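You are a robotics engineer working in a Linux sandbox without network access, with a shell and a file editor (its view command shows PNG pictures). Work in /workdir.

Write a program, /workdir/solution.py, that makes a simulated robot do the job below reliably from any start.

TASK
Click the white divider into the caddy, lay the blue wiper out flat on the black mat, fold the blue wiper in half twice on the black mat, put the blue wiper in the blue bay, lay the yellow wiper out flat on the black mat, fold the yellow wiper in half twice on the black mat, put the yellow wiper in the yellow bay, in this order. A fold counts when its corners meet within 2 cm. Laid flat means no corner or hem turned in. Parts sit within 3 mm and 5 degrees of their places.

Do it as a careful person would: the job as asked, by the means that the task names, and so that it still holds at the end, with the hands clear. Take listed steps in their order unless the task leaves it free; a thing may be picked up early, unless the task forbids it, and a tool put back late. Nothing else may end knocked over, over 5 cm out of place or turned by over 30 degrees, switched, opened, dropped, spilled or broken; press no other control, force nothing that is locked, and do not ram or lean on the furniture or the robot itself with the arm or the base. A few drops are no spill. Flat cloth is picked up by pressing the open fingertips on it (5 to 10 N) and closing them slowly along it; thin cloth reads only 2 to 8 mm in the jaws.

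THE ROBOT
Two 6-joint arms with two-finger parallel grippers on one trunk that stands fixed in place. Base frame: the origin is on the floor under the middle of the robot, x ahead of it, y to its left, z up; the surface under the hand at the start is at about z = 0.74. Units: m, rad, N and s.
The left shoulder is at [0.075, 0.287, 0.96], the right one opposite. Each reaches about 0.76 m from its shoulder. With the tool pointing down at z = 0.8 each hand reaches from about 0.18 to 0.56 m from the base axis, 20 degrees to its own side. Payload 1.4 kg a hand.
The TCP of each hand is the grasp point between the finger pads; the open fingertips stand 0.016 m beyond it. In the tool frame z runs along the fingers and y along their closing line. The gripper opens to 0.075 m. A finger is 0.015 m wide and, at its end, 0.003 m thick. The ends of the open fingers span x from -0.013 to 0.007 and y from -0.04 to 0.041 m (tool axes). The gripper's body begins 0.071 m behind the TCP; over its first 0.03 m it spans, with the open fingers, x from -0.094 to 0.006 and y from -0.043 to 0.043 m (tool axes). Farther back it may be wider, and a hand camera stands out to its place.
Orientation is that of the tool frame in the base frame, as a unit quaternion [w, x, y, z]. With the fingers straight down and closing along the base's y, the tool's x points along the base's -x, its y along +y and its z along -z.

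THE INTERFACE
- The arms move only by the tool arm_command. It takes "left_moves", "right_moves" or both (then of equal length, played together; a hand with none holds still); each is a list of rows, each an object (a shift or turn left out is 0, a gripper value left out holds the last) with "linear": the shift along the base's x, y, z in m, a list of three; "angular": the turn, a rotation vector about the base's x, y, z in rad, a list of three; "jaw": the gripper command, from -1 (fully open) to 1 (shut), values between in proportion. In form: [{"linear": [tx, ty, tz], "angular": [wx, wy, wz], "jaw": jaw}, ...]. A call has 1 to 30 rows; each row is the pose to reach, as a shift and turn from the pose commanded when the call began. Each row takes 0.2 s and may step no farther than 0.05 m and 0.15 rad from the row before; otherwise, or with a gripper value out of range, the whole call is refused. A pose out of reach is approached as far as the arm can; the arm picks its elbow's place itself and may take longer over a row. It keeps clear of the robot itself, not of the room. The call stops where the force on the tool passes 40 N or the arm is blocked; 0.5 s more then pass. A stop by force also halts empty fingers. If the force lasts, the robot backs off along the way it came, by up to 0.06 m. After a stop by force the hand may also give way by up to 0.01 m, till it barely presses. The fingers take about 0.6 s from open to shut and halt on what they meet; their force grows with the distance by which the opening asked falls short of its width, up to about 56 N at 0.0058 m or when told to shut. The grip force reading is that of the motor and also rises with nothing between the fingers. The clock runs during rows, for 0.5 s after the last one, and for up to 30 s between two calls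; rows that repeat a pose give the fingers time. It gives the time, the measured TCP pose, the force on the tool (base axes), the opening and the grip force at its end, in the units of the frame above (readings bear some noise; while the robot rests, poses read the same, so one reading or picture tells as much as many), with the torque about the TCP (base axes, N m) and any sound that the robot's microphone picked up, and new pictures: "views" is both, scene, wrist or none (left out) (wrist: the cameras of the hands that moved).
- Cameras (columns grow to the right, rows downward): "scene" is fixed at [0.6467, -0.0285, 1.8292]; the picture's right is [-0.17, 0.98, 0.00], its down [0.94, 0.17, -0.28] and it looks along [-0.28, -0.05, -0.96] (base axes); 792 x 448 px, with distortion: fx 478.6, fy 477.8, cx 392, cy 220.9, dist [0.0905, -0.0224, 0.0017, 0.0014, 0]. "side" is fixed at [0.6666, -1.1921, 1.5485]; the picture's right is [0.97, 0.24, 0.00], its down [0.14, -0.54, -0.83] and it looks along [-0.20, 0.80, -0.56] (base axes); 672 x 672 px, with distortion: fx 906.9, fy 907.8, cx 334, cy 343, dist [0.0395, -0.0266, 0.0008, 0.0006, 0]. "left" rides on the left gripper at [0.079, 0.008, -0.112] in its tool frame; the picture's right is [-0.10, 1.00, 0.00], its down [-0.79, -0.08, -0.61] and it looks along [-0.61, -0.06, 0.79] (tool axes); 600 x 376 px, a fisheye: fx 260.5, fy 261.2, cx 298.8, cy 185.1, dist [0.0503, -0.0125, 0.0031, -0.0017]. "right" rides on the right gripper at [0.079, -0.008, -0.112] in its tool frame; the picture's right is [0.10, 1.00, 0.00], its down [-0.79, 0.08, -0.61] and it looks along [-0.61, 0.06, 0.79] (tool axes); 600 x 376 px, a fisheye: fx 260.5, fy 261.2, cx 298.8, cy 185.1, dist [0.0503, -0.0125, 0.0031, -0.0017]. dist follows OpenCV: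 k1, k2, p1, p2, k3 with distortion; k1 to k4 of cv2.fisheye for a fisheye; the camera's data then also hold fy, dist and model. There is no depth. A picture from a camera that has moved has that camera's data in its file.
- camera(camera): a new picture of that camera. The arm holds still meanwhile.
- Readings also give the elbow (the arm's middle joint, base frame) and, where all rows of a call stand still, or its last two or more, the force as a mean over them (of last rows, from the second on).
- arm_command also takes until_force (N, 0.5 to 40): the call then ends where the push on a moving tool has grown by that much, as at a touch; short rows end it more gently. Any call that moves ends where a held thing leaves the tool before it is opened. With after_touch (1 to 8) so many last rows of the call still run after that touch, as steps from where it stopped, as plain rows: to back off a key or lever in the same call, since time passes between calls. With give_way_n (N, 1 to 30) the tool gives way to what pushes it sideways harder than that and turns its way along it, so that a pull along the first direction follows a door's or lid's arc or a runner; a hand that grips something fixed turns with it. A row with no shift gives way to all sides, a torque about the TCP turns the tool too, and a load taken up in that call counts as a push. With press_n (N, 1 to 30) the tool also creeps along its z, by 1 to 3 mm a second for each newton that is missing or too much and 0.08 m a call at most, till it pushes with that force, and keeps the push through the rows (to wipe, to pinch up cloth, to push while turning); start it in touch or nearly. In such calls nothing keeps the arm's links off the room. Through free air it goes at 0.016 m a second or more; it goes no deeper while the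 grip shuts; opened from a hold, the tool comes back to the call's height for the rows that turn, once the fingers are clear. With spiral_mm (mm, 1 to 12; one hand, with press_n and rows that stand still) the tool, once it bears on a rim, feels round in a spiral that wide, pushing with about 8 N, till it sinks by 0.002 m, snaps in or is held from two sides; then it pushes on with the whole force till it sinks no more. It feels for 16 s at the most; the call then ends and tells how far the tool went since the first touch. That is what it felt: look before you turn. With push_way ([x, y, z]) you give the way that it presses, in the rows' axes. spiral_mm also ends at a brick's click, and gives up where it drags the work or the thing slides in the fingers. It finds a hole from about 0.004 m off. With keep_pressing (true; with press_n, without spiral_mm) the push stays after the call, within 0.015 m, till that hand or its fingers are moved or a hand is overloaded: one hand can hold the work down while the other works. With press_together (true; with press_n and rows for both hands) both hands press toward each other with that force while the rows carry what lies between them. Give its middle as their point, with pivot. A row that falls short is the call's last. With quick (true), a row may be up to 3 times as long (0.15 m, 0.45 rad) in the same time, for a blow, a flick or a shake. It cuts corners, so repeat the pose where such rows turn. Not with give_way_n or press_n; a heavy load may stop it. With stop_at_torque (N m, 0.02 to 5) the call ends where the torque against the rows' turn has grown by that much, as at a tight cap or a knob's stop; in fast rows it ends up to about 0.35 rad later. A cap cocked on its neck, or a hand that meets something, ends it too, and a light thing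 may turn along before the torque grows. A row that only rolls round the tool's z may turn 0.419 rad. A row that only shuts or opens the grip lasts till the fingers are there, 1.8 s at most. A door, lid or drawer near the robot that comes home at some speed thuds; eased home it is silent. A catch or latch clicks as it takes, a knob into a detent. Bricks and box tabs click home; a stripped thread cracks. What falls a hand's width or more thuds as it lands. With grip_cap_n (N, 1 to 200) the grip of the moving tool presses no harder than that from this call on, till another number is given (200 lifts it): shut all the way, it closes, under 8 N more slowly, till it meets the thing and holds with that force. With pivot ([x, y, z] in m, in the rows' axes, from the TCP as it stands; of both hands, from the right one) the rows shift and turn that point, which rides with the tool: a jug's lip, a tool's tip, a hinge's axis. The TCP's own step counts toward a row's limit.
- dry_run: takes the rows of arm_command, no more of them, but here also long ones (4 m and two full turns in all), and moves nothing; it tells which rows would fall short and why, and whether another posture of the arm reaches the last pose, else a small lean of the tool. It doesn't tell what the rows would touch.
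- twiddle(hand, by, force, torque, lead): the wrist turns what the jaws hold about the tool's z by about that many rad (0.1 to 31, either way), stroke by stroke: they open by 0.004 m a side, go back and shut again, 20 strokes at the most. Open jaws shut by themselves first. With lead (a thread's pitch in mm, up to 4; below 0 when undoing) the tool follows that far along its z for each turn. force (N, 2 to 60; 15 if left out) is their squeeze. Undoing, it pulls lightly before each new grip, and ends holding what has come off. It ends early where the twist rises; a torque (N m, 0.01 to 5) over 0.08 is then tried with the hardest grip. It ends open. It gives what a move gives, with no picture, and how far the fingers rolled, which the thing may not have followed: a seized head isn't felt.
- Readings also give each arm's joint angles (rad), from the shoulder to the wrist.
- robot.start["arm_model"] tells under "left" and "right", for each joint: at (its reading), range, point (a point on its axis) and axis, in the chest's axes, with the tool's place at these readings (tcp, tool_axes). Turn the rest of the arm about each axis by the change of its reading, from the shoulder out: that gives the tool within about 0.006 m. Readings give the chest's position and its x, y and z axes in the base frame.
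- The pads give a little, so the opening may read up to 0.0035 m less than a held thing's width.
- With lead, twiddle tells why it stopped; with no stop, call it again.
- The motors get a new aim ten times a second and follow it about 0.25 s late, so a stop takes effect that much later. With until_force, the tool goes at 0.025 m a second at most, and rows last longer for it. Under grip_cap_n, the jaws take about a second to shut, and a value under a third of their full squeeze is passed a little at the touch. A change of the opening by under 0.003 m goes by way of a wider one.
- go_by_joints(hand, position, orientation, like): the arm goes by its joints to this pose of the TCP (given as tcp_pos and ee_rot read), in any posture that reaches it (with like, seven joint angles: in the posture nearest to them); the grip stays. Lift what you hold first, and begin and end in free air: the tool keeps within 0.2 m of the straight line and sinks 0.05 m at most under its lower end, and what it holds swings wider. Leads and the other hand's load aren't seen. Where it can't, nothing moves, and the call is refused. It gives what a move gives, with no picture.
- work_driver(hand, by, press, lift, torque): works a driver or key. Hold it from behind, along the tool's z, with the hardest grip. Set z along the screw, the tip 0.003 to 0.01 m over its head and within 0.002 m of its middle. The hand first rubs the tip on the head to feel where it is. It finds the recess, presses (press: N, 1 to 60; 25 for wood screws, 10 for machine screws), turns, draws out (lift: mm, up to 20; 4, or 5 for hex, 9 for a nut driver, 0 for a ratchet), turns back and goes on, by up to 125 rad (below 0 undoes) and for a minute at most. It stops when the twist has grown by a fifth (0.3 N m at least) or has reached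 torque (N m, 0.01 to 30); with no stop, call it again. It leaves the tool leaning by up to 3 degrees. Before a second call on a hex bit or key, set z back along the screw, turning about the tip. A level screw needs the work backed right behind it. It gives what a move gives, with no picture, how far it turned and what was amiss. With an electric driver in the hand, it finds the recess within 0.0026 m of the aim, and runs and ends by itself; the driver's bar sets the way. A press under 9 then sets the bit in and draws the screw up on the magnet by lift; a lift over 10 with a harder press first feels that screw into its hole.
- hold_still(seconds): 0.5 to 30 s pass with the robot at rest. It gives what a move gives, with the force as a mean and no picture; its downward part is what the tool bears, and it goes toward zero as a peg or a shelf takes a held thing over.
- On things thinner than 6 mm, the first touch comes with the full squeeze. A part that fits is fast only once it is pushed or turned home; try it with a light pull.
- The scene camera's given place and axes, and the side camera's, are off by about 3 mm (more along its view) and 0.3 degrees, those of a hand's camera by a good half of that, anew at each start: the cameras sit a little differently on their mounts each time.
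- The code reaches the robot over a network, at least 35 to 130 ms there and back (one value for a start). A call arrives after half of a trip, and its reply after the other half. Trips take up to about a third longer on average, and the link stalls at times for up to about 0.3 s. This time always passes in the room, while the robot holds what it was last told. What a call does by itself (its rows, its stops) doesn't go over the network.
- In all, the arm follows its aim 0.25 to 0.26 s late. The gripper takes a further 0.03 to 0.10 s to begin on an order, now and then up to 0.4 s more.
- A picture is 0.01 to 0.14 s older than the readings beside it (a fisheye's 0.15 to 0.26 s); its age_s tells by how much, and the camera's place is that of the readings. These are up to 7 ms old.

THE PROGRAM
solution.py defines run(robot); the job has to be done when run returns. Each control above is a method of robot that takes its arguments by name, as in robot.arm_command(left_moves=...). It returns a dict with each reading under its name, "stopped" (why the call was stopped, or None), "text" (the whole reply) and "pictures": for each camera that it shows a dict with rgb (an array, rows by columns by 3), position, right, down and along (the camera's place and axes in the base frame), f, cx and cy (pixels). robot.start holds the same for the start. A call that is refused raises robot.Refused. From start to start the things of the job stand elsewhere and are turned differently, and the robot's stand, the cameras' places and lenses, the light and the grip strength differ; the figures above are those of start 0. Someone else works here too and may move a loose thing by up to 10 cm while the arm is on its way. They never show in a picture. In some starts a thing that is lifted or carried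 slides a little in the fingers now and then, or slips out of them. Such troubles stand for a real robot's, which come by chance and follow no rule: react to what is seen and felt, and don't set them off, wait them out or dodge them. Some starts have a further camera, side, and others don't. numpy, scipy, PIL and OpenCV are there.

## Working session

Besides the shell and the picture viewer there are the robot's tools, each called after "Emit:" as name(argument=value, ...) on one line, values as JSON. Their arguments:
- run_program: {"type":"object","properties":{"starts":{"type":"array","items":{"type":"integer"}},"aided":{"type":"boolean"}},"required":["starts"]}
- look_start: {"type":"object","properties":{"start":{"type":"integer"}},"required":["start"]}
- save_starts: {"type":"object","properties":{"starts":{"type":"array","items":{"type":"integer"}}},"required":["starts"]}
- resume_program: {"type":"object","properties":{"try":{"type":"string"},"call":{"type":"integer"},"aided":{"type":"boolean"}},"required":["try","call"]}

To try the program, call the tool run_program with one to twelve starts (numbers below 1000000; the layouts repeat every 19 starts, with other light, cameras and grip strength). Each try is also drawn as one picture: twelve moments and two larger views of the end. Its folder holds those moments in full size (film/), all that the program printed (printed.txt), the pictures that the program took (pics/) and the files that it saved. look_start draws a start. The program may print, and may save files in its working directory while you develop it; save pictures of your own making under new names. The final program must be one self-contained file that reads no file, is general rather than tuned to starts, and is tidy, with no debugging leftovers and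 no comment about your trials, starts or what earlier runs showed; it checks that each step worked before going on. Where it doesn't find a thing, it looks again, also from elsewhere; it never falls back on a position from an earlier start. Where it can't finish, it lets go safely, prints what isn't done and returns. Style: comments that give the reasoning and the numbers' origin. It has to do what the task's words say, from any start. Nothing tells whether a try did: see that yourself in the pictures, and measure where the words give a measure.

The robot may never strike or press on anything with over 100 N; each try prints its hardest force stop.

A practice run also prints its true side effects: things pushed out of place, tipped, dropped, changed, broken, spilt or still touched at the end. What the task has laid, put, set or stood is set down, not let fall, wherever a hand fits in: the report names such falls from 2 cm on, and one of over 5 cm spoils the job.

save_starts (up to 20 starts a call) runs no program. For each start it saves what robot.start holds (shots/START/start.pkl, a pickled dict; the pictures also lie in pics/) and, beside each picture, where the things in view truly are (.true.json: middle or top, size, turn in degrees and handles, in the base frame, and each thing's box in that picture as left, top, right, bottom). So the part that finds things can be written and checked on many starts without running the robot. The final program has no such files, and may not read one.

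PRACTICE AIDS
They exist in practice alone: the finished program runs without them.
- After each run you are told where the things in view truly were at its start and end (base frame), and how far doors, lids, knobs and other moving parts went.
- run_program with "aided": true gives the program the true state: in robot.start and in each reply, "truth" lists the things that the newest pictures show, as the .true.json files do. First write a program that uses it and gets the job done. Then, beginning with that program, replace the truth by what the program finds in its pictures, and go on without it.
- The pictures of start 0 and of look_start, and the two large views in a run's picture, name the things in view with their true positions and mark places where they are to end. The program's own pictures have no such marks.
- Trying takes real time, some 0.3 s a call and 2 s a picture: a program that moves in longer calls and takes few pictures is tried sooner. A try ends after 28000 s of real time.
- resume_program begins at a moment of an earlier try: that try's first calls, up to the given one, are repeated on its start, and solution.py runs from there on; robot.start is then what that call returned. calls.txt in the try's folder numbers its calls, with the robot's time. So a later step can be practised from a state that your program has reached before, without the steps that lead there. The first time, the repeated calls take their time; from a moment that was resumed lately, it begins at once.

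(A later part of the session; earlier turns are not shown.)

```bash
cd /workdir; cat tmp/parts_0300/70_handling.py tmp/parts_0300/75_flat.py
```

```text
# ----------------------------------------------------------------------------------------------
# Handling cloth with the fingertips.
# ----------------------------------------------------------------------------------------------

PINCH = 0.04  # the least opening that gathers a ridge tall enough to hold
MARGIN = 0.016  # nearer to a hem, a closing finger slides off it
HOVER = 0.07  # from here a hand's camera sees both the cloth and enough landmarks
BITE = 0.028  # of a hem, this much makes a loop that holds, yet springs flat when let go
RELEASE = 0.028  # let go this high, a held hem has room to uncurl; the rest lies already
BETWEEN_HANDS = np.array([0.435, -0.03, MAT_Z])  # here they can face each other clear of the trunk


class Scoop:
    """A grip on an edge: one finger pins the cloth, the other sweeps the edge up against it."""

    def __init__(self, pin, out, yaw, tilt, bite=BITE):
        self.pin, self.out, self.yaw, self.tilt = pin, out, yaw, tilt
        self.gap = bite + 0.012
        self.shut = pin, tool(yaw, tilt)

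    def pose(self, misses):
        """Rolled by 2 degrees, the sweeping finger stands a ply lower than the other. A miss
        mostly means that the other stood on several plies, seldom that it did not pin."""
        return (self.pin + toward(self.out) * self.gap / 2,
                lean(self.shut[1], self.out, (2, 8, 5, 0.5)[misses % 4]))


class Handling:
    """The moves from which a wiper's steps are made."""

    PLIES = 1

    def __init__(self, work, colour):
        self.work, self.arms, self.bench, self.colour = work, work.arms, work.bench, colour
        self.hand = work.arms.hand
        self.outline = self.other = self.doubted = None
        self.missed = []  # where scoops have come up empty

    def see(self):
        for cam in self.work.viewpoints("left"):
            self.outline = Outline.find(cam, self.bench, self.colour)
            self.other = Outline.find(cam, self.bench, "yellow") if self.colour == "blue" else None
            if self.outline:
                return self.outline
        raise Trouble("it is nowhere to be seen")

    def on_mat(self, wish, length, width):
        """The place nearest to wish for a piece this size: on the mat, clear of the other wiper."""
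        places = TopView.grid(wish - 0.25, wish + 0.25, MAT_Z, 0.005).reshape(-1, 3)
        corners = places[:, None] + rectangle(np.zeros(3), length, width, 0)
        lack = np.maximum(0.02 - depth_inside(self.bench.mat_outline, corners).min(1), 0)
        if self.other:
            clear = np.abs(self.other.points[::4, :2] - places[:, None, :2]) - (length / 2, width / 2)
            lack += 0.5 * np.maximum(0.04 - clear.max(-1).min(-1), 0)
        return places[np.argmin(norm(places - wish, axis=1) + 6 * lack)]

    def lies_on_mat(self, quad):
        return depth_inside(self.bench.mat_outline, quad.corners).min() > 0.002

    def surface(self, point):
        return at(point, self.bench.ground(point) + PLY * (self.PLIES - 0.5))

    def still_there(self, cam, point):
        """Whether a hand's camera shows the cloth round a point as the outline has it."""
        view = TopView(cam, point - 0.04, point + 0.04, self.outline.view.z, 0.001)
        expected = sample(self.outline.mask.astype(np.float32), self.outline.view.cell(view.points))
        _, found = hue(view, self.colour)  # in the hand's shadow it falls to a third
        missing, extra = (morph(wrong & view.seen, cv2.MORPH_OPEN, 3).sum() / (view.seen.sum() + 1)
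                          for wrong in ((found < 0.2) & (expected > 0.5),
                                        (found > 0.6) & (expected < 0.5)))
        print("TEST still", round(missing, 2), round(extra, 2))
        # Seen aslant, a heap also covers ground behind it. If the next overview shows the wiper
        # where it was, the alarm is not believed again.
        unmoved = self.doubted is not None and norm(self.doubted - self.outline.middle) < 0.004
        if unmoved or (missing < 0.1 and extra < 0.2):
            return True
        self.doubted = self.outline.middle
        return False

    def touch(self, poses, gap, force, marks=None):
        """Set the open fingertips on the cloth and press.

        Where marks gives a hand a corner and its heading, the hand keeps its distance from that
        corner as its own camera shows it, which is three times as sharp as the scene camera.
        """
        arms, poses = self.arms, dict(poses)
        over = {name: self.hand[name].leaning(tip + HOVER * UP, turn)
                for name, (tip, turn) in poses.items()}
        need(arms.travel(over, gap=gap, views="wrist"), "a hand could not get there")
        for name, (tip, turn) in poses.items():
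            cam = arms.look(name)
            need(self.outline is None or self.still_there(cam, tip), "it has been moved")
            if marks and name in marks:
                offs = [at(corner_in(cam, self.colour, corner, out) - corner, 0)
                        for corner, out in listed(marks[name])]
                DEBUG("mark", self, cam, name, listed(marks[name]), offs)
                poses[name] = tip + np.clip(offs, -0.012, 0.012).mean(0), turn
        down = {name: [self.hand[name].leaning(tip + height * UP, turn) for height in (0.02, 0.008)]
                for name, (tip, turn) in poses.items()}
        need(arms.move(down, speed=0.06), "a hand was blocked")
        arms.stay(poses, [None] * 6, press_n=force)

    def pinch(self, poses, marks=None):
        self.touch(poses, PINCH, 7, marks)
        self.arms.stay(poses, [PINCH * 2 / 3, PINCH / 3, 0, 0], press_n=7)
        self.tighten(poses)
        self.check_grip(poses)

    def scoop(self, grips, hold=0.0, force=8, marks=None):
        arms, rows = self.arms, {}
        self.touch({name: grip.pose(sum(norm(pin - grip.pin) < 0.04 for pin in self.missed)) for name, grip in grips.items()},
                   {name: grip.gap for name, grip in grips.items()}, force, marks)
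        DEBUG("pressed", self, grips)
        for name, grip in grips.items():
            tip, turn = arms.commanded[name]
            rows[name] = [(tip - toward(grip.out) * 0.45 * (grip.gap - gap), turn, gap)
                          for gap in (*np.linspace(grip.gap, hold, 6)[1:], hold)]
        arms.play(rows, press_n=force)
        if not hold:
            self.tighten(grips)
        DEBUG("scooped", self, grips)
        self.missed += [grip.pin for name, grip in grips.items() if not self.holds(name)]
        self.check_grip(grips)

    def tighten(self, names):
        """Fingers that rub on the mat are slow: give them time to reach their full squeeze."""
        if min(map(self.arms.squeeze, names)) < 25:
            self.arms.stay(names, [0, 0])

    def holds(self, name):
        """Shut on a ridge of cloth the jaws read 2 mm, and under 0.5 mm on nothing."""
        return self.arms.gap(name) > 0.0005

    def check_grip(self, names):
        need(all(map(self.holds, names)), "it is not in the fingers")

    def carry(self, ways, **options):
        need(self.arms.move(ways, **options), "a hand could not go on")
        self.check_grip(ways)

    def let_go(self, names, gap=0.05):
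        self.arms.stay(names, [gap / 2, gap, gap])
        self.arms.rise(names, 0.05)

    def put_down(self):
        """Lower whatever a hand still holds to the bench, and free the hands."""
        arms = self.arms
        poses = {name: arms.where(name) for name in HANDS}
        busy = [name for name in HANDS if norm(poses[name][0] - PARKED[name][0]) > 0.05]
        holding = [name for name in busy if arms.gap(name) < 0.02
                   and poses[name][0][2] > TABLE_Z + 0.03]
        if holding:
            shift = self.bench.mat[0] - 0.07 - np.mean([poses[name][0][0] for name in holding])
            arms.move({name: self.hand[name].leaning(at(poses[name][0] + [shift, 0, 0], MAT_Z + 0.015),
                                                     tool(tool_angles(poses[name][1])[0], 15))
                       for name in holding}, speed=0.1)
        if busy:
            arms.stay(busy, [0.02, 0.05, 0.05])
            arms.rise(busy, HOVER)

    def trail(self, name, drop):
        """Lift what one hand holds till it hangs free, and lay it out toward that hand's side."""
        hand, middle = self.hand[name], self.on_mat(BETWEEN_HANDS, WIPER_SIDE, WIPER_SIDE)

        def path(*stations):
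            places = [middle + [0, aside * SIDE[name], height] for aside, height in stations]
            return {name: [hand.pose(place, hand.bearing(place), 10) for place in places]}

        self.arms.rise([name], 0.06)
        self.carry(path((-0.03, 0.2), (-0.1, drop + 0.02)), rest=5)
        DEBUG("shaken", self)
        self.carry(path((-0.08, drop - 0.08), (0.13, 0.04), (0.16, RELEASE)), speed=0.1)
        self.let_go([name])

    def slide(self, ways, gap=0.005, marks=None):
        """Press lightly and push the cloth along: it clings to the pads more than to the mat."""
        self.touch({name: way[0] for name, way in ways.items()}, gap, 5 if marks else 3, marks)
        sunk = {name: (self.arms.where(name)[0] - way[0][0]) * UP for name, way in ways.items()}
        self.arms.move({name: [(tip + sunk[name], turn) for tip, turn in way[1:]]
                        for name, way in ways.items()}, speed=0.05, press_n=3, rest=1)
        self.arms.rise(ways, HOVER)

    def along(self, name, path):
        """Poses for sliding along a path, with the hand as it points from its shoulder."""
        yaw = self.hand[name].bearing(np.mean(path, 0))
        return [self.hand[name].pose(self.surface(place), yaw, 10) for place in path]

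    def turn(self, middle, goal, spots, angle):
        """Slide the whole wiper round by angle and its middle to goal, with a hand on each spot.

        Spread fingers pass the turn on best. But side by side the wrists need 15 cm, so on
        spots closer than that they lean apart, and then only shut fingers both touch.
        """
        angle, ways = angle + np.clip(angle, -3, 3), {}  # the cloth stays 3 degrees behind
        close = norm(spots[0] - spots[1]) < 0.15
        for name, spot in zip(HANDS, spots):
            hand, shares = self.hand[name], np.linspace(0, 1, 7)
            path = [self.surface(mix(middle, goal, share) + spun(spot - middle, share * angle))
                    for share in shares]
            yaw, roll = (0, 12 * SIDE[name]) if close else (hand.bearing(np.mean(path, 0)), 0)
            ways[name] = [hand.leaning(place, tool(yaw + (share - 0.5) * angle, 10, roll))
                          for place, share in zip(path, shares)]
        self.slide(ways, 0.005 if close else 0.03)


class LayFlat(Handling):
    """Hang the wiper from the two ends of a hem, draw it out over the mat, and smooth it."""

    HEMS = ([2, 1], [3, 0])  # the far and the near one, by the left and right hand's corners
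    PAIRS = (*HEMS, [2, 0], [3, 1])

    def __init__(self, work, colour):
        super().__init__(work, colour)
        self.place = None
        self.best_share = 0
        self.tried = []  # outward headings of the hems that have been hung to no avail
        self.curled, self.unrolled = None, False  # the corners that are to be ironed next
        self.passes = self.squarings = 0

    def run(self):
        for _ in range(P["rounds"]):
            quad = Quad(self.see())
            self.place = self.on_mat(BETWEEN_HANDS, WIPER_SIDE + 0.03, WIPER_SIDE + 0.01)
            print("TEST quad", round(self.outline.share, 3), (quad.sides * 1e3).round(), (quad.bluntness * 1e3).round(), round(quad.waviness * 1e3), round(quad.angle), round(quad.shear * 1e3))
            try:
                if self.outline.share < 0.85 or quad.waviness > 0.025:
                    self.spread()
                elif self.smooth(quad):
                    return
            except Trouble as trouble:
                print(f"Laying the {self.colour} wiper flat: {trouble}; trying again.")
                self.put_down()
        raise Trouble("it does not lie flat")

    def spread(self):
        """Hang it from the likeliest hem, or first tow that hem to where both hands reach it."""
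        self.curled, self.unrolled, self.squarings = None, False, 0
        if self.outline.share > self.best_share + 0.08:
            self.best_share, self.tried = self.outline.share, []
        options = []
        for doubt, first, second in self.outline.hems()[:6]:
            held, out = self.hem_grips(first, second), heading(second.tip - first.tip) - 90
            effort = 6 if not held else sum(grip.tilt + 80 - abs(yaw)
                                            for grip, yaw, _ in held.values()) / 70
            repeats = sum(abs(wrap(out - before)) < 45 for before in self.tried)
            options.append((doubt + effort + 7 * repeats, first, second, held, out))
        for _, first, second, held, out in sorted(options, key=lambda option: option[0]):
            if held:
                turned = self.hang(held) - out
            elif norm(self.outline.middle - self.place) < 0.1 and abs(wrap(out, 180)) > 30:
                turned = self.swivel(-wrap(out, 180))
            else:
                turned = self.tow(first, second)
            if turned is not None:
                self.tried = [before + turned for before in self.tried + [out] * bool(held)]
                break
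        else:
            self.fetch()
        self.missed.clear()

    def fetch(self):
        """With no corner to be had, lift it by any fold and trail it across the mat."""
        outline = self.outline
        name = min(HANDS, key=lambda name: norm(self.hand[name].base - outline.middle))
        hand, inner = self.hand[name], outline.view.points[outline.depth > 0.5 * min(outline.depth.max(), 0.05)]
        spot = self.surface(inner[norm(inner - mix(self.place, hand.base, 0.3), axis=1).argmin()])
        print("TEST fetch", name, spot)
        self.pinch({name: hand.pose(spot, hand.bearing(spot), 10)})
        self.trail(name, 0.3)

    def smooth(self, quad):
        """Whether the opened wiper lies flat and square. If not, it gets the stroke it needs.

        A corner that has been gripped tends to roll under. Stroked outward it would roll on, so
        the cloth is first drawn away from it, which unrolls it, and only then is it pressed flat.
        """
        blunt = quad.bluntness.max() > min(quad.bluntness.min() + 0.012, 0.025)
        slack = WIPER_SIDE - quad.sides.min() > 0.009 or quad.waviness > 0.012
        if not self.curled and (blunt or slack or not self.lies_on_mat(quad)):
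            self.passes += 1
            worst = np.argmax(quad.bluntness - (quad.sides + np.roll(quad.sides, 1)) / 2)
            farthest = norm(quad.corners - self.place, axis=1).argmax()
            self.curled = [worst] if blunt and self.passes % 2 else self.HEMS[farthest in (0, 3)]
        if self.passes > 3:
            self.spread()
        elif self.curled:
            drawn = next(pair for pair in self.PAIRS if all(
                i not in self.curled and {(i + 1) % 4, (i - 1) % 4} & {*self.curled} for i in pair))
            away = unit(quad.middle - quad.corners[self.curled].mean(0))
            if self.unrolled:
                pair = next(pair for pair in self.PAIRS if not {*pair} & {*drawn})
                square = rectangle(quad.middle, WIPER_SIDE, WIPER_SIDE, quad.angle)
                shift = (quad.corners - square)[drawn].mean(0) - 0.006 * away
                self.stroke(quad, pair, square + shift)
                self.curled = None
            else:
                short = 0.035 - (self.place - quad.middle) @ away
                self.stroke(quad, drawn, rectangle(self.place + max(short, 0.01) * away,
                                                   WIPER_SIDE + 0.005, WIPER_SIDE + 0.005, 0))
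            self.unrolled = not self.unrolled
        elif abs(quad.shear - P["shear"]) > 0.007 and self.squarings < 3:
            # The weave shears easily and stays so: stretch the shorter diagonal.
            self.squarings += 1
            stretch = 1 + abs(quad.shear - P["shear"]) / 2 / WIPER_SIDE
            self.stroke(quad, self.PAIRS[2 + int(quad.shear > P["shear"])], mix(quad.middle, quad.corners, stretch))
        else:
            return True
        return False

    def stroke(self, quad, pair, goals):
        """Slide two corners to their goals, pressing so near the tips that these are ironed."""
        paths, marks = {}, {}
        for name, i in zip(HANDS, pair):
            spot, shift = quad.corners[i] - 0.024 * toward(quad.outs[i]), at(goals[i] - quad.corners[i], 0)
            # Rubbing on the mat, the soft arm stays behind by up to a centimetre.
            paths[name] = self.along(name, [spot, spot + shift + unit(shift) * min(0.003 + norm(shift), 0.01)])
            marks[name] = quad.corners[i], quad.outs[i]
        print("TEST smooth", pair, ((goals - quad.corners)[pair, :2] * 1e3).round().tolist())
        self.slide(paths, marks=marks)

    def corner_grips(self, name, corner, tilts=(10, 20, 30)):
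        """The scoops with which a hand can take a corner: over either edge, or over its tip."""
        if sum(norm(pin - corner.tip) < 0.055 for pin in self.missed) >= 3:
            return
        for skew, bite, aside in ((-45, BITE, -0.016), (0, 0.036, 0), (45, BITE, 0.016)):
            out = corner.inward + 180 + skew
            pin = self.surface(corner.tip - toward(out) * bite + toward(out + 90) * aside)
            if self.bench.ground(pin + toward(out) * (bite + 0.02)) < self.bench.ground(pin):
                continue  # the sweeping finger would catch on the mat's edge
            for yaw, least in itertools.product((wrap(out + 90), wrap(out - 90)), tilts):
                tilt = self.hand[name].least_tilt(pin + toward(out) * 0.033, yaw, least)
                if tilt is not None:
                    yield Scoop(pin, out, yaw, tilt, bite)

    def hem_grips(self, first, second):
        """For each hand (scoop, yaw once spread, distance from its corner along the hem), or None."""
        ends = sorted([(first, first.inward - 45), (second, second.inward + 45)],
                      key=lambda end: -end[0].tip[1])
        if ends[0][0].tip[1] - ends[1][0].tip[1] < 0.1:
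            return None
        options = [[(grip, wrap(grip.yaw - hem - 90 * SIDE[name]),
                     (grip.pin - corner.tip) @ toward(hem))
                    for grip in self.corner_grips(name, corner)
                    if -1 < wrap(grip.yaw - hem) * SIDE[name] < 91]
                   for name, (corner, hem) in zip(HANDS, ends)]
        pairs = [pair for pair in itertools.product(*options)
                 if hands_apart(grip.shut for grip, _, _ in pair)]
        # Hands that face each other hold the cloth in its own plane, so it hangs without pleats.
        best = min(pairs, key=lambda pair: sum(grip.tilt - abs(yaw) for grip, yaw, _ in pair),
                   default=None)
        return best and dict(zip(HANDS, best))

    def hang(self, held):
        grips = {name: grip for name, (grip, _, _) in held.items()}
        left, right = (grips[name].pin for name in HANDS)
        way = toward(0 if np.cross(left - right, self.outline.middle - right)[2] > 0 else 180)
        drop = WIPER_SIDE - 0.02  # what hangs below the fingertips
        end = self.place + way * (drop - WIPER_SIDE / 2 + 0.015)

        def path(*stations):
            return {name: [self.hand[name].leaning(
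                end + toward(90 * SIDE[name]) * (WIPER_SIDE / 2 - used) - way * back + UP * height,
                tool(yaw, 10)) for back, height in stations] for name, (_, yaw, used) in held.items()}

        print("TEST hang", [(round(yaw), round(grip.tilt)) for grip, yaw, _ in held.values()])
        self.scoop(grips)
        self.carry({name: self.hand[name].leaning(grip.pin + 0.05 * UP, grip.shut[1])
                    for name, grip in grips.items()}, speed=0.1)
        above = (end - self.outline.middle) @ way
        self.carry(path((above, 0.15), (above, drop + 0.03), (drop + 0.04, drop + 0.012)), speed=0.1,
                   rest=4)
        DEBUG("hung", self)
        self.carry(path((drop - 0.02, drop - 0.016), (0.03, 0.04), (0, RELEASE)), speed=0.08)
        self.let_go(HANDS)
        self.curled, self.passes = self.HEMS[int(way[0] < 0)], 0
        return heading(way)

    def swivel(self, angle):
        """Turn it where it lies, pressing at the two ends of a line through its middle."""
        outline = self.outline
        inner = outline.view.points[outline.depth > 0.6 * min(outline.depth.max(), 0.04)]
        spots = [inner[norm(inner - outline.middle - side * 0.1 * toward(90 - angle / 2),
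                            axis=1).argmin()] for side in (1, -1)]
        print("TEST swivel", round(angle))
        self.turn(outline.middle, self.place, spots, angle)
        return angle

    def tow(self, first, second):
        """Tow it by one corner, so that the hem trails across the mat between the hands.

        Gives the angle by which that has turned it, or None if neither corner is within reach.
        """
        options, middle = [], self.outline.middle
        goals = TopView.grid(self.place - 0.15, self.place + 0.151, MAT_Z, 0.03).reshape(-1, 3)
        for (corner, other), name in itertools.product(((first, second), (second, first)), HANDS):
            # The middle follows like a trailer, whose angle to the course dies away on a tractrix.
            pull, length = heading(corner.tip - middle), norm(corner.tip - middle) + 0.03
            askew = wrap(heading((goals - corner.tip).T) - pull)
            turns = askew - 2 * np.degrees(np.arctan(np.tan(np.radians(askew / 2)) * np.exp(
                -norm(goals - corner.tip, axis=1) / length)))
            ends = goals - [length * toward(pull + turn) for turn in turns]
            costs = (np.abs(wrap(heading(corner.tip - other.tip) + turns - 90, 180))
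                     + 500 * norm(ends - self.place, axis=1) + 2 * np.maximum(np.abs(askew) - 60, 0))
            for grip in self.corner_grips(name, corner, (10,)):
                for i in np.argsort(costs)[:25]:
                    tilt = self.hand[name].least_tilt(goals[i], grip.yaw + turns[i])
                    if tilt is not None:
                        skew = abs(wrap(grip.out - corner.inward - 180))
                        options.append((costs[i] + grip.tilt + (tilt + skew) / 2, name, grip,
                                        goals[i], turns[i]))
                        break
        if not options:
            return None
        _, name, grip, goal, turn = min(options, key=lambda option: option[0])
        print("TEST tow", name, round(grip.yaw), round(grip.tilt), goal[:2], round(turn))
        self.scoop({name: grip})
        self.carry({name: [self.hand[name].pose(mix(grip.pin, goal, share ** 2) + 0.02 * UP,
                                                grip.yaw + share * turn)
                           for share in np.linspace(0, 1, 4)]}, speed=0.1)
        self.let_go([name])
        return turn
```

```bash
cd /workdir; cat parts/80_fold.py parts/85_stow.py; diff -r parts tmp/parts_0300 | head -250
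```

```text
class FirstFold(Handling):
    """Lift the flat wiper by the middles of its side hems: its halves then hang equally long."""

    def run(self):
        quad = Quad(self.see())
        DEBUG("flat", self, quad)
        middles = {"left": quad.corners[2:].mean(0), "right": quad.corners[:2].mean(0)}
        across = heading(middles["left"] - middles["right"])
        self.pinch({name: self.hand[name].pose(
            self.surface(middles[name] - SIDE[name] * MARGIN * toward(across)),
            across - 90 - 90 * SIDE[name], 15) for name in HANDS},
            {name: [(quad.corners[i], quad.outs[i]) for i in ends] for name, ends in zip(HANDS, ((2, 3), (0, 1)))})
        drop = WIPER_SIDE / 2 - 0.01
        crease = self.on_mat(SecondFold.PLACE - [0.02, 0, 0], WIPER_SIDE / 2, WIPER_SIDE)
        crease[0] -= WIPER_SIDE / 4 - 0.01

        def path(*stations):
            return {name: [self.hand[name].leaning(
                crease + [ahead, SIDE[name] * (WIPER_SIDE / 2 - MARGIN + 0.004), height],
                tool(-90 * SIDE[name], 15)) for ahead, height in stations] for name in HANDS}

        self.arms.rise(HANDS, 0.06, speed=0.08)
        self.carry(path((drop - 0.03, drop + 0.025), (drop + 0.12, drop + 0.02)), speed=0.08, rest=4)
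        DEBUG("hung1", self)
        self.carry(path((drop + 0.04, drop - 0.012), (drop - 0.02, drop - 0.04), (0.02, 0.014),
                        (0, 0.007)), speed=0.07)
        self.let_go(HANDS, 0.035)
        self.check()

    def check(self):
        """Corners that miss each other by 2 cm lengthen the strip by that, or widen it by half."""
        quad = Quad(self.see())
        print("TEST fold1", round(self.outline.share, 3), (quad.sides * 1e3).round(), (quad.bluntness * 1e3).round(), round(quad.waviness * 1e3))
        DEBUG("fold1", self, quad)
        across = 2 * (quad.sides[::2].max() - WIPER_SIDE / 2 + PLY)
        need(np.hypot(max(across, 0), quad.sides[1] - WIPER_SIDE) < 0.02 and self.outline.share > 0.45,
             "the corners of the first fold do not meet")


class SecondFold(Handling):
    """Gather the strip's middle into a ruck, lift it by that, and draw its halves out together.

    So no finger comes near the corners, where a grip would leave a lasting crease.
    """

    PLIES = 2
    # Lying so, the strip is within both hands' reach from its sides, and of their wrists' roll.
    PLACE, ANGLE = np.array([0.44, -0.03, MAT_Z]), 12
    INSET, WIDE, RUCK = 0.02, OPEN - 0.001, 0.036

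    def run(self):
        quad = self.line_up()
        self.take_crease(quad)
        drop = self.take_hems(quad)
        self.lay(quad, drop)
        self.check()

    def line_up(self):
        """Turn the strip clockwise to lie ahead, with its open side on the right."""
        wish = np.maximum(self.PLACE, self.bench.mat - [1, 0.04, 1])  # room beside the caddy
        place = self.on_mat(wish, WIPER_SIDE, WIPER_SIDE / 2)
        for _ in range(4):
            quad = Quad(self.see())
            angle = quad.angle + 90 * (quad.sides[1] > quad.sides[0])
            DEBUG("strip", self, quad)
            if abs(angle - self.ANGLE) < 7 and np.all(abs(quad.middle - place) < (0.02, 0.03, 1)):
                return quad
            spots = quad.middle + spun([[0.07, 0.04, 0], [-0.09, -0.04, 0]], angle)
            self.turn(quad.middle, place, spots, self.ANGLE - angle)
        raise Trouble("the strip cannot be turned")

    def around_tips(self, name, quad):
        """The fingertips' place, and the cloth that the hand sees from there in the strip's axes."""
        cam = self.arms.look(name)
        tip = cam["hand"][0]
        view = TopView(cam, tip - (0.2, 0.11, 0), tip + (0.2, 0.11, 0), MAT_Z + 2 * PLY, 0.0007)
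        points = view.points[morph(cloth_mask(view, self.colour), cv2.MORPH_OPEN, 2)]
        need(len(points) > 1000, "the strip is not in view")
        DEBUG("tips", self, cam, name)
        return tip, spun(points - tip, -quad.angle)

    def open_corners(self, quad):
        """The far and the near end of the open side, from the right fingertips."""
        points = self.around_tips("right", quad)[1]
        corners = np.array([points[np.argsort(points @ [end, -1, 0])[-3:]].mean(0) for end in (1, -1)])
        print("TEST corners", (corners[:, :2] * 1e3).round().tolist())
        self.corners = corners
        return corners

    def centre(self, name, quad, miss, gap):
        """Step the pressing fingertips along the strip till miss() says they span its middle."""
        for tries in range(3):
            step = miss()
            need(abs(step) < 0.025, "it has been moved")
            if abs(step) < 0.0015:
                return not tries
            if self.arms.gap(name) < gap - 0.005:
                self.arms.stay([name], [gap / 2, gap])
            tip, turn = self.arms.commanded[name]
            self.arms.glide({name: [(tip + share * step * toward(quad.angle) + z * UP, turn)
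                                    for share, z in ((0, 0.014), (1, 0.02), (1, 0.008))]}, speed=0.05)
            self.arms.stay([name], [None] * 4, press_n=P["F"], views="wrist")
        return False

    def gather(self, name, quad, miss):
        """Close the pressing fingers on the strip's very middle."""
        arms = self.arms
        self.centre(name, quad, miss, self.WIDE)
        arms.stay([name], np.linspace(self.WIDE, self.RUCK, 5)[1:], press_n=P["F"], views="wrist")
        for tries in range(3):
            self.centre(name, quad, miss, self.RUCK)
            if P["light"] and name == "right":
                arms.rise([name], P["light"])
                arms.stay([name], [0.027, 0.018, 0.009, 0, 0, 0], views="wrist")
            else:
                arms.stay([name], [0.027, 0.018, 0.009, 0, 0, 0], press_n=P["F"], views="wrist")
            off = miss()
            DEBUG("held" if name == "right" else "crease", self, quad)
            if abs(off) < 0.0025 or tries == 2:
                break
            arms.rise([name], 0.012)
            arms.stay([name], [0.015, self.RUCK])
            arms.stay([name], [None] * 4, press_n=P["F"], views="wrist")
        self.check_grip([name])

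    def take_crease(self, quad):
        ends = quad.corners[2:]

        def miss():
            """Told by the strip's two ends where both show, and else by the landmarks."""
            tip, points = self.around_tips("left", quad)
            along = points[np.abs(points[:, 1]) < 0.008, 0]
            lost = self.WIDE - self.arms.gap("left")
            print("TEST left", (np.array([(ends.mean(0) - tip) @ toward(quad.angle), along.min(initial=0), along.max(initial=0), lost]) * 1e3).round())
            if len(along) and abs(np.ptp(along) + lost - quad.sides[2]) < 0.012:
                return (along.min() + along.max()) / 2
            return (ends.mean(0) - tip) @ toward(quad.angle) if lost < 0.01 else -P["lbias"]

        spot = self.surface(ends.mean(0) - self.INSET * toward(quad.angle + 90))
        self.touch({"left": (spot, tool(quad.angle - 90, 29))}, self.WIDE, P["F"])
        self.gather("left", quad, lambda: miss() + P["lbias"])

    def take_hems(self, quad):
        """Gives the length that is left free on either side of the right hand's grip."""
        arms, across = self.arms, toward(quad.angle + 90)
        held, left = arms.where("left")[0], tool(quad.angle - 90, LOW_TILT)
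        self.carry({"left": (held + P["up"] * UP, left)}, speed=0.06)
        right = tool(quad.angle - 90, -35)
        over = at(quad.corners[:2].mean(0) + 0.01 * across, MAT_Z + 0.055)
        need(arms.travel({"right": (over, right)}, gap=self.WIDE, views="wrist"), "a hand could not get there")
        tip, points = self.around_tips("right", quad)
        middle = (points[:, 0].min() + points[:, 0].max()) / 2
        hem = max(points[np.abs(points[:, 0] - middle - side * 0.047) < 0.003, 1].min(initial=0.04)
                  for side in (1, -1))
        spot = at(tip + spun([middle, hem + self.INSET, 0], quad.angle), MAT_Z + 0.01)
        need(arms.move({"right": [(spot + height * UP, right) for height in (0.03, 0)]}, speed=0.05),
             "a hand was blocked")
        arms.stay(["right"], [None] * 4, press_n=P["F"], views="wrist")
        self.gather("right", quad, lambda: self.open_corners(quad)[:, 0].mean() + P["bias"])
        drop = np.ptp(self.corners[:, 0]) / 2 - 0.004
        self.carry({"left": (at(arms.where("right")[0] + (quad.sides[1::2].mean() - 2 * self.INSET) * across, MAT_Z + 0.012), left)}, speed=0.06, views="wrist")
        DEBUG("taut", self, quad)
        return drop

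    def lay(self, quad, drop):
        arms, drops = self.arms, {"left": (WIPER_SIDE - P["lwide"]) / 2 + 0.005, "right": drop}
        middle = self.on_mat(at((0.41, quad.middle[1] - 0.01), MAT_Z), WIPER_SIDE / 2 + 0.02, WIPER_SIDE / 2)
        turns = {"left": tool(quad.angle - 90, 33), "right": tool(quad.angle - 85, -28)}

        def pose(name, ahead, height, slope):
            """slope: how far the cloth below the grips has swung from hanging to trailing."""
            along = Rotation.from_euler("y", -slope, degrees=True).apply(-UP) * (0.11 - drops[name])
            place = along + [ahead, SIDE[name] * (quad.sides[1::2].mean() / 2 - self.INSET - P["slack"]), height]
            return self.hand[name].leaning(middle + spun(place, quad.angle),
                                           lean(turns[name], quad.angle + 180, min(slope, P["roll"])))

        def path(*stations):
            return {name: [pose(name, *station) for station in stations] for name in HANDS}

        start = (quad.middle - middle) @ toward(quad.angle)
        self.carry(path((start, 0.08, 0), (start + 0.02, 0.15, 0), (0.175, 0.145, 0)), speed=0.07, rest=4)
        DEBUG("hung2", self)
        self.carry(path((0.11, 0.1, 10), (0.04, 0.075, 25), (-0.03, 0.022, 70), (-0.04, 0.014, 85)), speed=0.07)
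        DEBUG("down", self)
        arms.stay(HANDS, [0.022, 0.032, 0.032])
        arms.glide({name: (tip - turn.apply([0, 0, 0.05]), turn) for name, (tip, turn) in arms.commanded.items()},
                   speed=0.05, gap=0.035)
        arms.move({name: self.hand[name].leaning(arms.where(name)[0] + [0, 0.04 * SIDE[name], 0.06],
                                                 tool(-60, 10)) for name in HANDS})

    def check(self):
        quad = Quad(self.see())
        DEBUG("fold2", self, quad)
        need(quad.sides.max() < P["most"] and self.outline.share > 0.2, "the corners of the second fold do not meet")


P = dict(F=4, light=0.008, bias=0.0035, lbias=0.002, up=0.075, pull=0.012, roll=30, hover=0.003, ruck=0.036, lwide=0.074, slack=0.0,
         most=0.158, tries=5, shear=0.003, sbite=0.031, aside=0.0, towz=0.03, over=0.06, end=0.065, rounds=40)




class ShakeOut(Handling):
    """Undo a poor fold: hung from a corner of its top ply, the wiper falls open."""

    def run(self):
        hand, drop = self.hand["right"], WIPER_SIDE * 2 ** 0.5 - 0.05
        quad = Quad(self.see())
        corner = quad.corners[1]  # after either fold, the far right one is the cloth's own
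        spot = corner + 0.05 * unit(quad.middle - corner)
        self.pinch({"right": hand.pose(self.surface(spot) + PLY * UP, hand.bearing(spot), 10)})
        self.trail("right", drop)


class Stow(Handling):
    """Tow the folded wiper by its second crease over the caddy's wall: so it cannot fall open."""

    PLIES = 4
    HOLD = 0.0  # this opening holds the crease with about 5 N and does not shift its plies

    def __init__(self, work, colour):
        super().__init__(work, colour)
        self.crease = 180  # the heading in which the second crease lies from the wiper's middle
        self.bay = self.way = None

    def run(self):
        bench = self.bench
        bench.empty_bays.remove(self.colour)
        for _ in range(P.get("stows",10)):
            cam = self.work.overview()
            bench.find_caddy(cam)
            self.bay, self.way = bench.bay(self.colour), wrap(bench.caddy_angle, 180) - 90
            self.outline, overhang = Outline.find(cam, bench, self.colour), self.overhang(cam)
            DEBUG("stow", self, cam, overhang)
            if not overhang and not self.outline:
                return
            try:
                if overhang:
                    self.free(overhang)
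                elif self.line_up(Quad(self.outline)):
                    self.tow(Quad(self.outline))
            except Trouble as trouble:
                print(f"Putting the {self.colour} wiper away: {trouble}; trying again.")
                self.put_down()
        raise Trouble("it is not inside its bay")

    def overhang(self, cam):
        """How far the cloth reaches back over the wall that it is towed across; 0 if it is off it."""
        view = TopView(cam, self.bay - 0.25, self.bay + 0.25, CADDY_RIM_Z, 0.002)
        points = view.points[morph(cloth_mask(view, self.colour), cv2.MORPH_OPEN, 2)]
        back = (self.bay - points) @ toward(self.way) - CADDY_SIZE[1] / 2
        return back.max() if np.sum((back > 0.004) & (back < 0.01)) > 5 else 0

    def free(self, overhang):
        """Slide cloth that lies across the wall off it, to the side on which most of it lies."""
        wall, inside = -CADDY_SIZE[1] / 2, WIPER_SIDE / 2 - overhang
        stroke = (wall + inside - 0.04, 0.05) if inside > 0.06 else (wall - overhang + 0.02, -0.26)
        self.outline = None
        self.slide({"right": self.along("right", self.bay + np.outer(stroke, toward(self.way)))})

    def line_up(self, quad):
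        """Whether it lies before its bay with the crease ahead. If not, it is slid there."""
        self.crease += wrap(quad.angle - self.crease, 90)
        self.crease = self.way + wrap(self.crease - self.way)
        way = toward(self.way)
        place = self.bay - way * max((self.bay[1] + 0.05) / way[1], 0.3)
        place[0] = np.clip(place[0], 0.33, 0.5)  # as far as both hands can bring it
        angle = wrap(heading(self.bay - 0.1 * way - place) - self.crease)
        print("TEST stage", round(angle), quad.middle - place)
        if abs(angle) < 15 and norm(quad.middle - place) < 0.04:
            return True
        spots = quad.middle + np.outer([0.065, -0.065], toward(90 - angle / 2))
        self.turn(quad.middle, place, spots, angle)
        self.crease += angle
        return False

    def tow(self, quad):
        hand, way = self.hand["right"], toward(self.way)
        edge = quad.corners[np.argsort(quad.corners @ toward(self.crease))[2:]].mean(0)
        pin = self.surface(edge - P["sbite"] * toward(self.crease) + P["aside"] * toward(self.crease - 90))
        bay = self.bay + P["aside"] * toward(self.way - 90)
        # It swings round behind the hand like a trailer, on a curve that leaves along the
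        # crease's heading and ends square to the wall.
        gate = bay - 0.15 * way
        reach = norm(gate - pin) / 3
        knots = np.array([pin, pin + reach * toward(self.crease), gate - reach * way, gate])
        poses = [(at(np.array([(1 - t) ** 3, 3 * t * (1 - t) ** 2, 3 * t * t * (1 - t), t ** 3]) @ knots,
                     MAT_Z + P["towz"]), mix(self.crease, self.way, min(1.3 * t, 1)) + 90) for t in np.linspace(0, 1, 8)]
        # Lifted by the time it gets to the wall, the crease goes on nearly to the far wall.
        poses += [(at(bay + ahead * way, CADDY_FLOOR_Z + height), self.way + 90) for ahead, height in
                  ((-0.11, P["over"]), (-0.03, P["over"]), (0.03, 0.04), (P["end"], 0.018))]
        tilt = max(need(hand.least_tilt(*pose), "the bay is out of reach") for pose in poses)
        print("TEST tow tilt", tilt)
        self.scoop({"right": Scoop(pin - 3 * PLY * UP, self.crease, poses[0][1], tilt, P["sbite"])}, self.HOLD)
        poses = [(place, tool(yaw, tilt)) for place, yaw in poses]
        self.carry({"right": poses[:-3]}, speed=0.06, views="wrist")
        self.crease = self.way
        self.arms.look("right")
        DEBUG("wall", self)
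        self.carry({"right": poses[-3:]}, speed=0.06, rest=2)
        DEBUG("in", self)
        self.let_go(["right"], 0.03)


def fold_neatly(work, colour):
    for _ in range(P.get("tries", 5)):
        LayFlat(work, colour).run()
        try:
            FirstFold(work, colour).run()
            return SecondFold(work, colour).run()
        except Trouble as trouble:
            print(f"Folding the {colour} wiper: {trouble}; starting over.")
        shake = ShakeOut(work, colour)
        for _ in range(3):
            shake.put_down()
            try:
                shake.run()
                break
            except Trouble as trouble:
                print(f"Unfolding the {colour} wiper: {trouble}.")
    raise Trouble("its corners do not meet")


def run(robot):
    steps = [("click the divider in", lambda: DividerStep(work).run())]
    for colour in BAYS:
        steps += [(f"lay out and fold the {colour} wiper", lambda c=colour: fold_neatly(work, c)),
                  (f"put the {colour} wiper in its bay", lambda c=colour: Stow(work, c).run())]
    work = None
    try:
        work = Workplace(robot)
        while steps:
            steps[0][1]()
            print("Done:", steps.pop(0)[0])
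    except (Trouble, robot.Refused) as trouble:
        print(f"Giving up: {trouble}. Not done: {'; '.join(name for name, _ in steps)}.")
        if work:
            Handling(work, None).put_down()
            work.park()
diff -r parts/30_arms.py tmp/parts_0300/30_arms.py
86,89d85
<     def nearest_yaw(self, tip, yaw):
<         """The yaw nearest to this one at which leaning the tool still adds to the reach."""
<         return np.clip(yaw, self.bearing(tip) - 60, self.bearing(tip) + 60)
< 
diff -r parts/70_handling.py tmp/parts_0300/70_handling.py
16,17d15
<     COST = 100  # in degrees of tilt: it may leave a dog-ear, so it is the second choice
< 
20c18
<         self.gap, self.sweep = bite + 0.012, -0.45 * toward(out)
---
>         self.gap = bite + 0.012
29,49d26
<     def taken(self, tip, hem):
<         return (self.pin - tip) @ toward(hem)
< 
< 
< class Nip:
<     """A pinch whose crease runs into a corner's tip. One across the tip would leave a dog-ear."""
< 
<     COST = 0
<     DEPTH = 0.034  # so far from the tip, both fingers land on the cloth
< 
<     def __init__(self, pin, yaw, tilt):
<         self.pin, self.yaw, self.tilt = pin, yaw, tilt
<         self.gap, self.sweep, self.shut = PINCH, np.zeros(3), (pin, tool(yaw, tilt))
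< 
<     def pose(self, misses):
<         return self.shut
< 
<     def taken(self, tip, hem):
<         """How much of a hem lies between its corner and the fingertips."""
<         return (self.DEPTH + self.gap / 2) / 2 ** 0.5 - 0.005
< 
139c116
<             rows[name] = [(tip + grip.sweep * (grip.gap - gap), turn, gap)
---
>             rows[name] = [(tip - toward(grip.out) * 0.45 * (grip.gap - gap), turn, gap)
diff -r parts/75_flat.py tmp/parts_0300/75_flat.py
5c5
<     DIAGONALS = ([2, 0], [3, 1])
---
>     PAIRS = (*HEMS, [2, 0], [3, 1])
38c38
<             effort = 6 if not held else sum(grip.tilt + grip.COST + 35 - abs(yaw)
---
>             effort = 6 if not held else sum(grip.tilt + 80 - abs(yaw)
72,75c72,73
<         blunt = quad.bluntness.max() > min(quad.bluntness.min() + 0.012, 0.025) + 0.003 * self.passes
<         slack = max(WIPER_SIDE - quad.sides.min(), quad.waviness - 0.003) > 0.009 + 0.002 * self.passes
<         if self.passes and self.unrolled and not slack:
<             self.curled, self.unrolled = None, False
---
>         blunt = quad.bluntness.max() > min(quad.bluntness.min() + 0.012, 0.025)
>         slack = WIPER_SIDE - quad.sides.min() > 0.009 or quad.waviness > 0.012
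78,80c76,79
<             worst = np.argmax(quad.bluntness if blunt else norm(quad.corners - self.place, axis=1))
<             self.curled = self.HEMS[worst in (0, 3)]
<         if self.passes > 4:
---
>             worst = np.argmax(quad.bluntness - (quad.sides + np.roll(quad.sides, 1)) / 2)
>             farthest = norm(quad.corners - self.place, axis=1).argmax()
>             self.curled = [worst] if blunt and self.passes % 2 else self.HEMS[farthest in (0, 3)]
>         if self.passes > 3:
83c82,83
<             drawn = self.HEMS[1 - self.HEMS.index(self.curled)]
---
>             drawn = next(pair for pair in self.PAIRS if all(
>                 i not in self.curled and {(i + 1) % 4, (i - 1) % 4} & {*self.curled} for i in pair))
85a86
>                 pair = next(pair for pair in self.PAIRS if not {*pair} & {*drawn})
88c89
<                 self.stroke(quad, self.curled, square + shift)
---
>                 self.stroke(quad, pair, square + shift)
99c100
<             self.stroke(quad, self.DIAGONALS[int(quad.shear > P["shear"])], mix(quad.middle, quad.corners, stretch))
---
>             self.stroke(quad, self.PAIRS[2 + int(quad.shear > P["shear"])], mix(quad.middle, quad.corners, stretch))
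117,118c118
<         misses = sum(norm(pin - corner.tip) < 0.055 for pin in self.missed)
<         if misses >= 4:
---
>         if sum(norm(pin - corner.tip) < 0.055 for pin in self.missed) >= 3:
120,124d119
<         pin = self.surface(corner.tip + Nip.DEPTH * toward(corner.inward))
<         for yaw, least in itertools.product((wrap(corner.inward), wrap(corner.inward + 180)), tilts):
<             tilt = self.hand[name].least_tilt(pin, yaw, least)
<             if tilt is not None and misses % 2 == 0:
<                 yield Nip(pin, yaw, tilt)
142c137
<                      grip.taken(corner.tip, hem))
---
>                      (grip.pin - corner.tip) @ toward(hem))
144c139
<                     if -1 < wrap(grip.yaw - hem) * SIDE[name] < (136 if isinstance(grip, Nip) else 91)]
---
>                     if -1 < wrap(grip.yaw - hem) * SIDE[name] < 91]
146d140
<         to_tow = norm(self.outline.middle - self.place) > 0.15  # that beats scooping it here
148,149c142
<                  if hands_apart(grip.shut for grip, _, _ in pair)
<                  and not (to_tow and any(grip.COST for grip, _, _ in pair))]
---
>                  if hands_apart(grip.shut for grip, _, _ in pair)]
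151c144
<         best = min(pairs, key=lambda pair: sum(grip.tilt + grip.COST - abs(yaw) for grip, yaw, _ in pair),
---
>         best = min(pairs, key=lambda pair: sum(grip.tilt - abs(yaw) for grip, yaw, _ in pair),
167c160
<         print("TEST hang", [(type(grip).__name__, round(yaw), round(grip.tilt)) for grip, yaw, _ in held.values()])
---
>         print("TEST hang", [(round(yaw), round(grip.tilt)) for grip, yaw, _ in held.values()])
175c168
<         self.carry(path((drop - 0.02, drop - 0.016), (0.03, 0.04), (0, RELEASE - 0.01)), speed=0.08)
---
>         self.carry(path((drop - 0.02, drop - 0.016), (0.03, 0.04), (0, RELEASE)), speed=0.08)
208,209c201
<                     yaw = self.hand[name].nearest_yaw(goals[i], grip.yaw + turns[i])
<                     tilt = self.hand[name].least_tilt(goals[i], yaw)
---
>                     tilt = self.hand[name].least_tilt(goals[i], grip.yaw + turns[i])
211,212c203,205
<                         options.append((costs[i] + grip.tilt + grip.COST + tilt / 2, name, grip,
<                                         goals[i], yaw, turns[i]))
---
>                         skew = abs(wrap(grip.out - corner.inward - 180))
>                         options.append((costs[i] + grip.tilt + (tilt + skew) / 2, name, grip,
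>                                         goals[i], turns[i]))
216,217c209,210
<         _, name, grip, goal, yaw, turn = min(options, key=lambda option: option[0])
<         print("TEST tow", name, type(grip).__name__, round(grip.yaw), round(grip.tilt), goal[:2], round(turn))
---
>         _, name, grip, goal, turn = min(options, key=lambda option: option[0])
>         print("TEST tow", name, round(grip.yaw), round(grip.tilt), goal[:2], round(turn))
220c213
<                                                 mix(grip.yaw, yaw, share))
---
>                                                 grip.yaw + share * turn)
diff -r parts/80_fold.py tmp/parts_0300/80_fold.py
109a110
>         aim = 0
111c112
<             self.centre(name, quad, miss, self.RUCK)
---
>             self.centre(name, quad, lambda: miss() + aim, self.RUCK)
113c114
<                 arms.rise([name], P["light"])
---
>                 arms.rise([name], 0.008)
119c120
<             if abs(off) < 0.0025 or tries == 2:
---
>             if abs(off) < 0.002 or tries == 2:
120a122
>             aim += off / 2
137c139
<             return (ends.mean(0) - tip) @ toward(quad.angle) if lost < 0.01 else -P["lbias"]
---
>             return (ends.mean(0) - tip) @ toward(quad.angle) if lost < 0.01 else 0
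141c143
<         self.gather("left", quad, lambda: miss() + P["lbias"])
---
>         self.gather("left", quad, miss)
197c199
< P = dict(F=4, light=0.008, bias=0.0035, lbias=0.002, up=0.075, pull=0.012, roll=30, hover=0.003, ruck=0.036, lwide=0.074, slack=0.0,
---
> P = dict(F=6, light=0, bias=0.0015, up=0.055, pull=0.012, roll=30, hover=0.003, ruck=0.036, lwide=0.074, slack=0.0,
```

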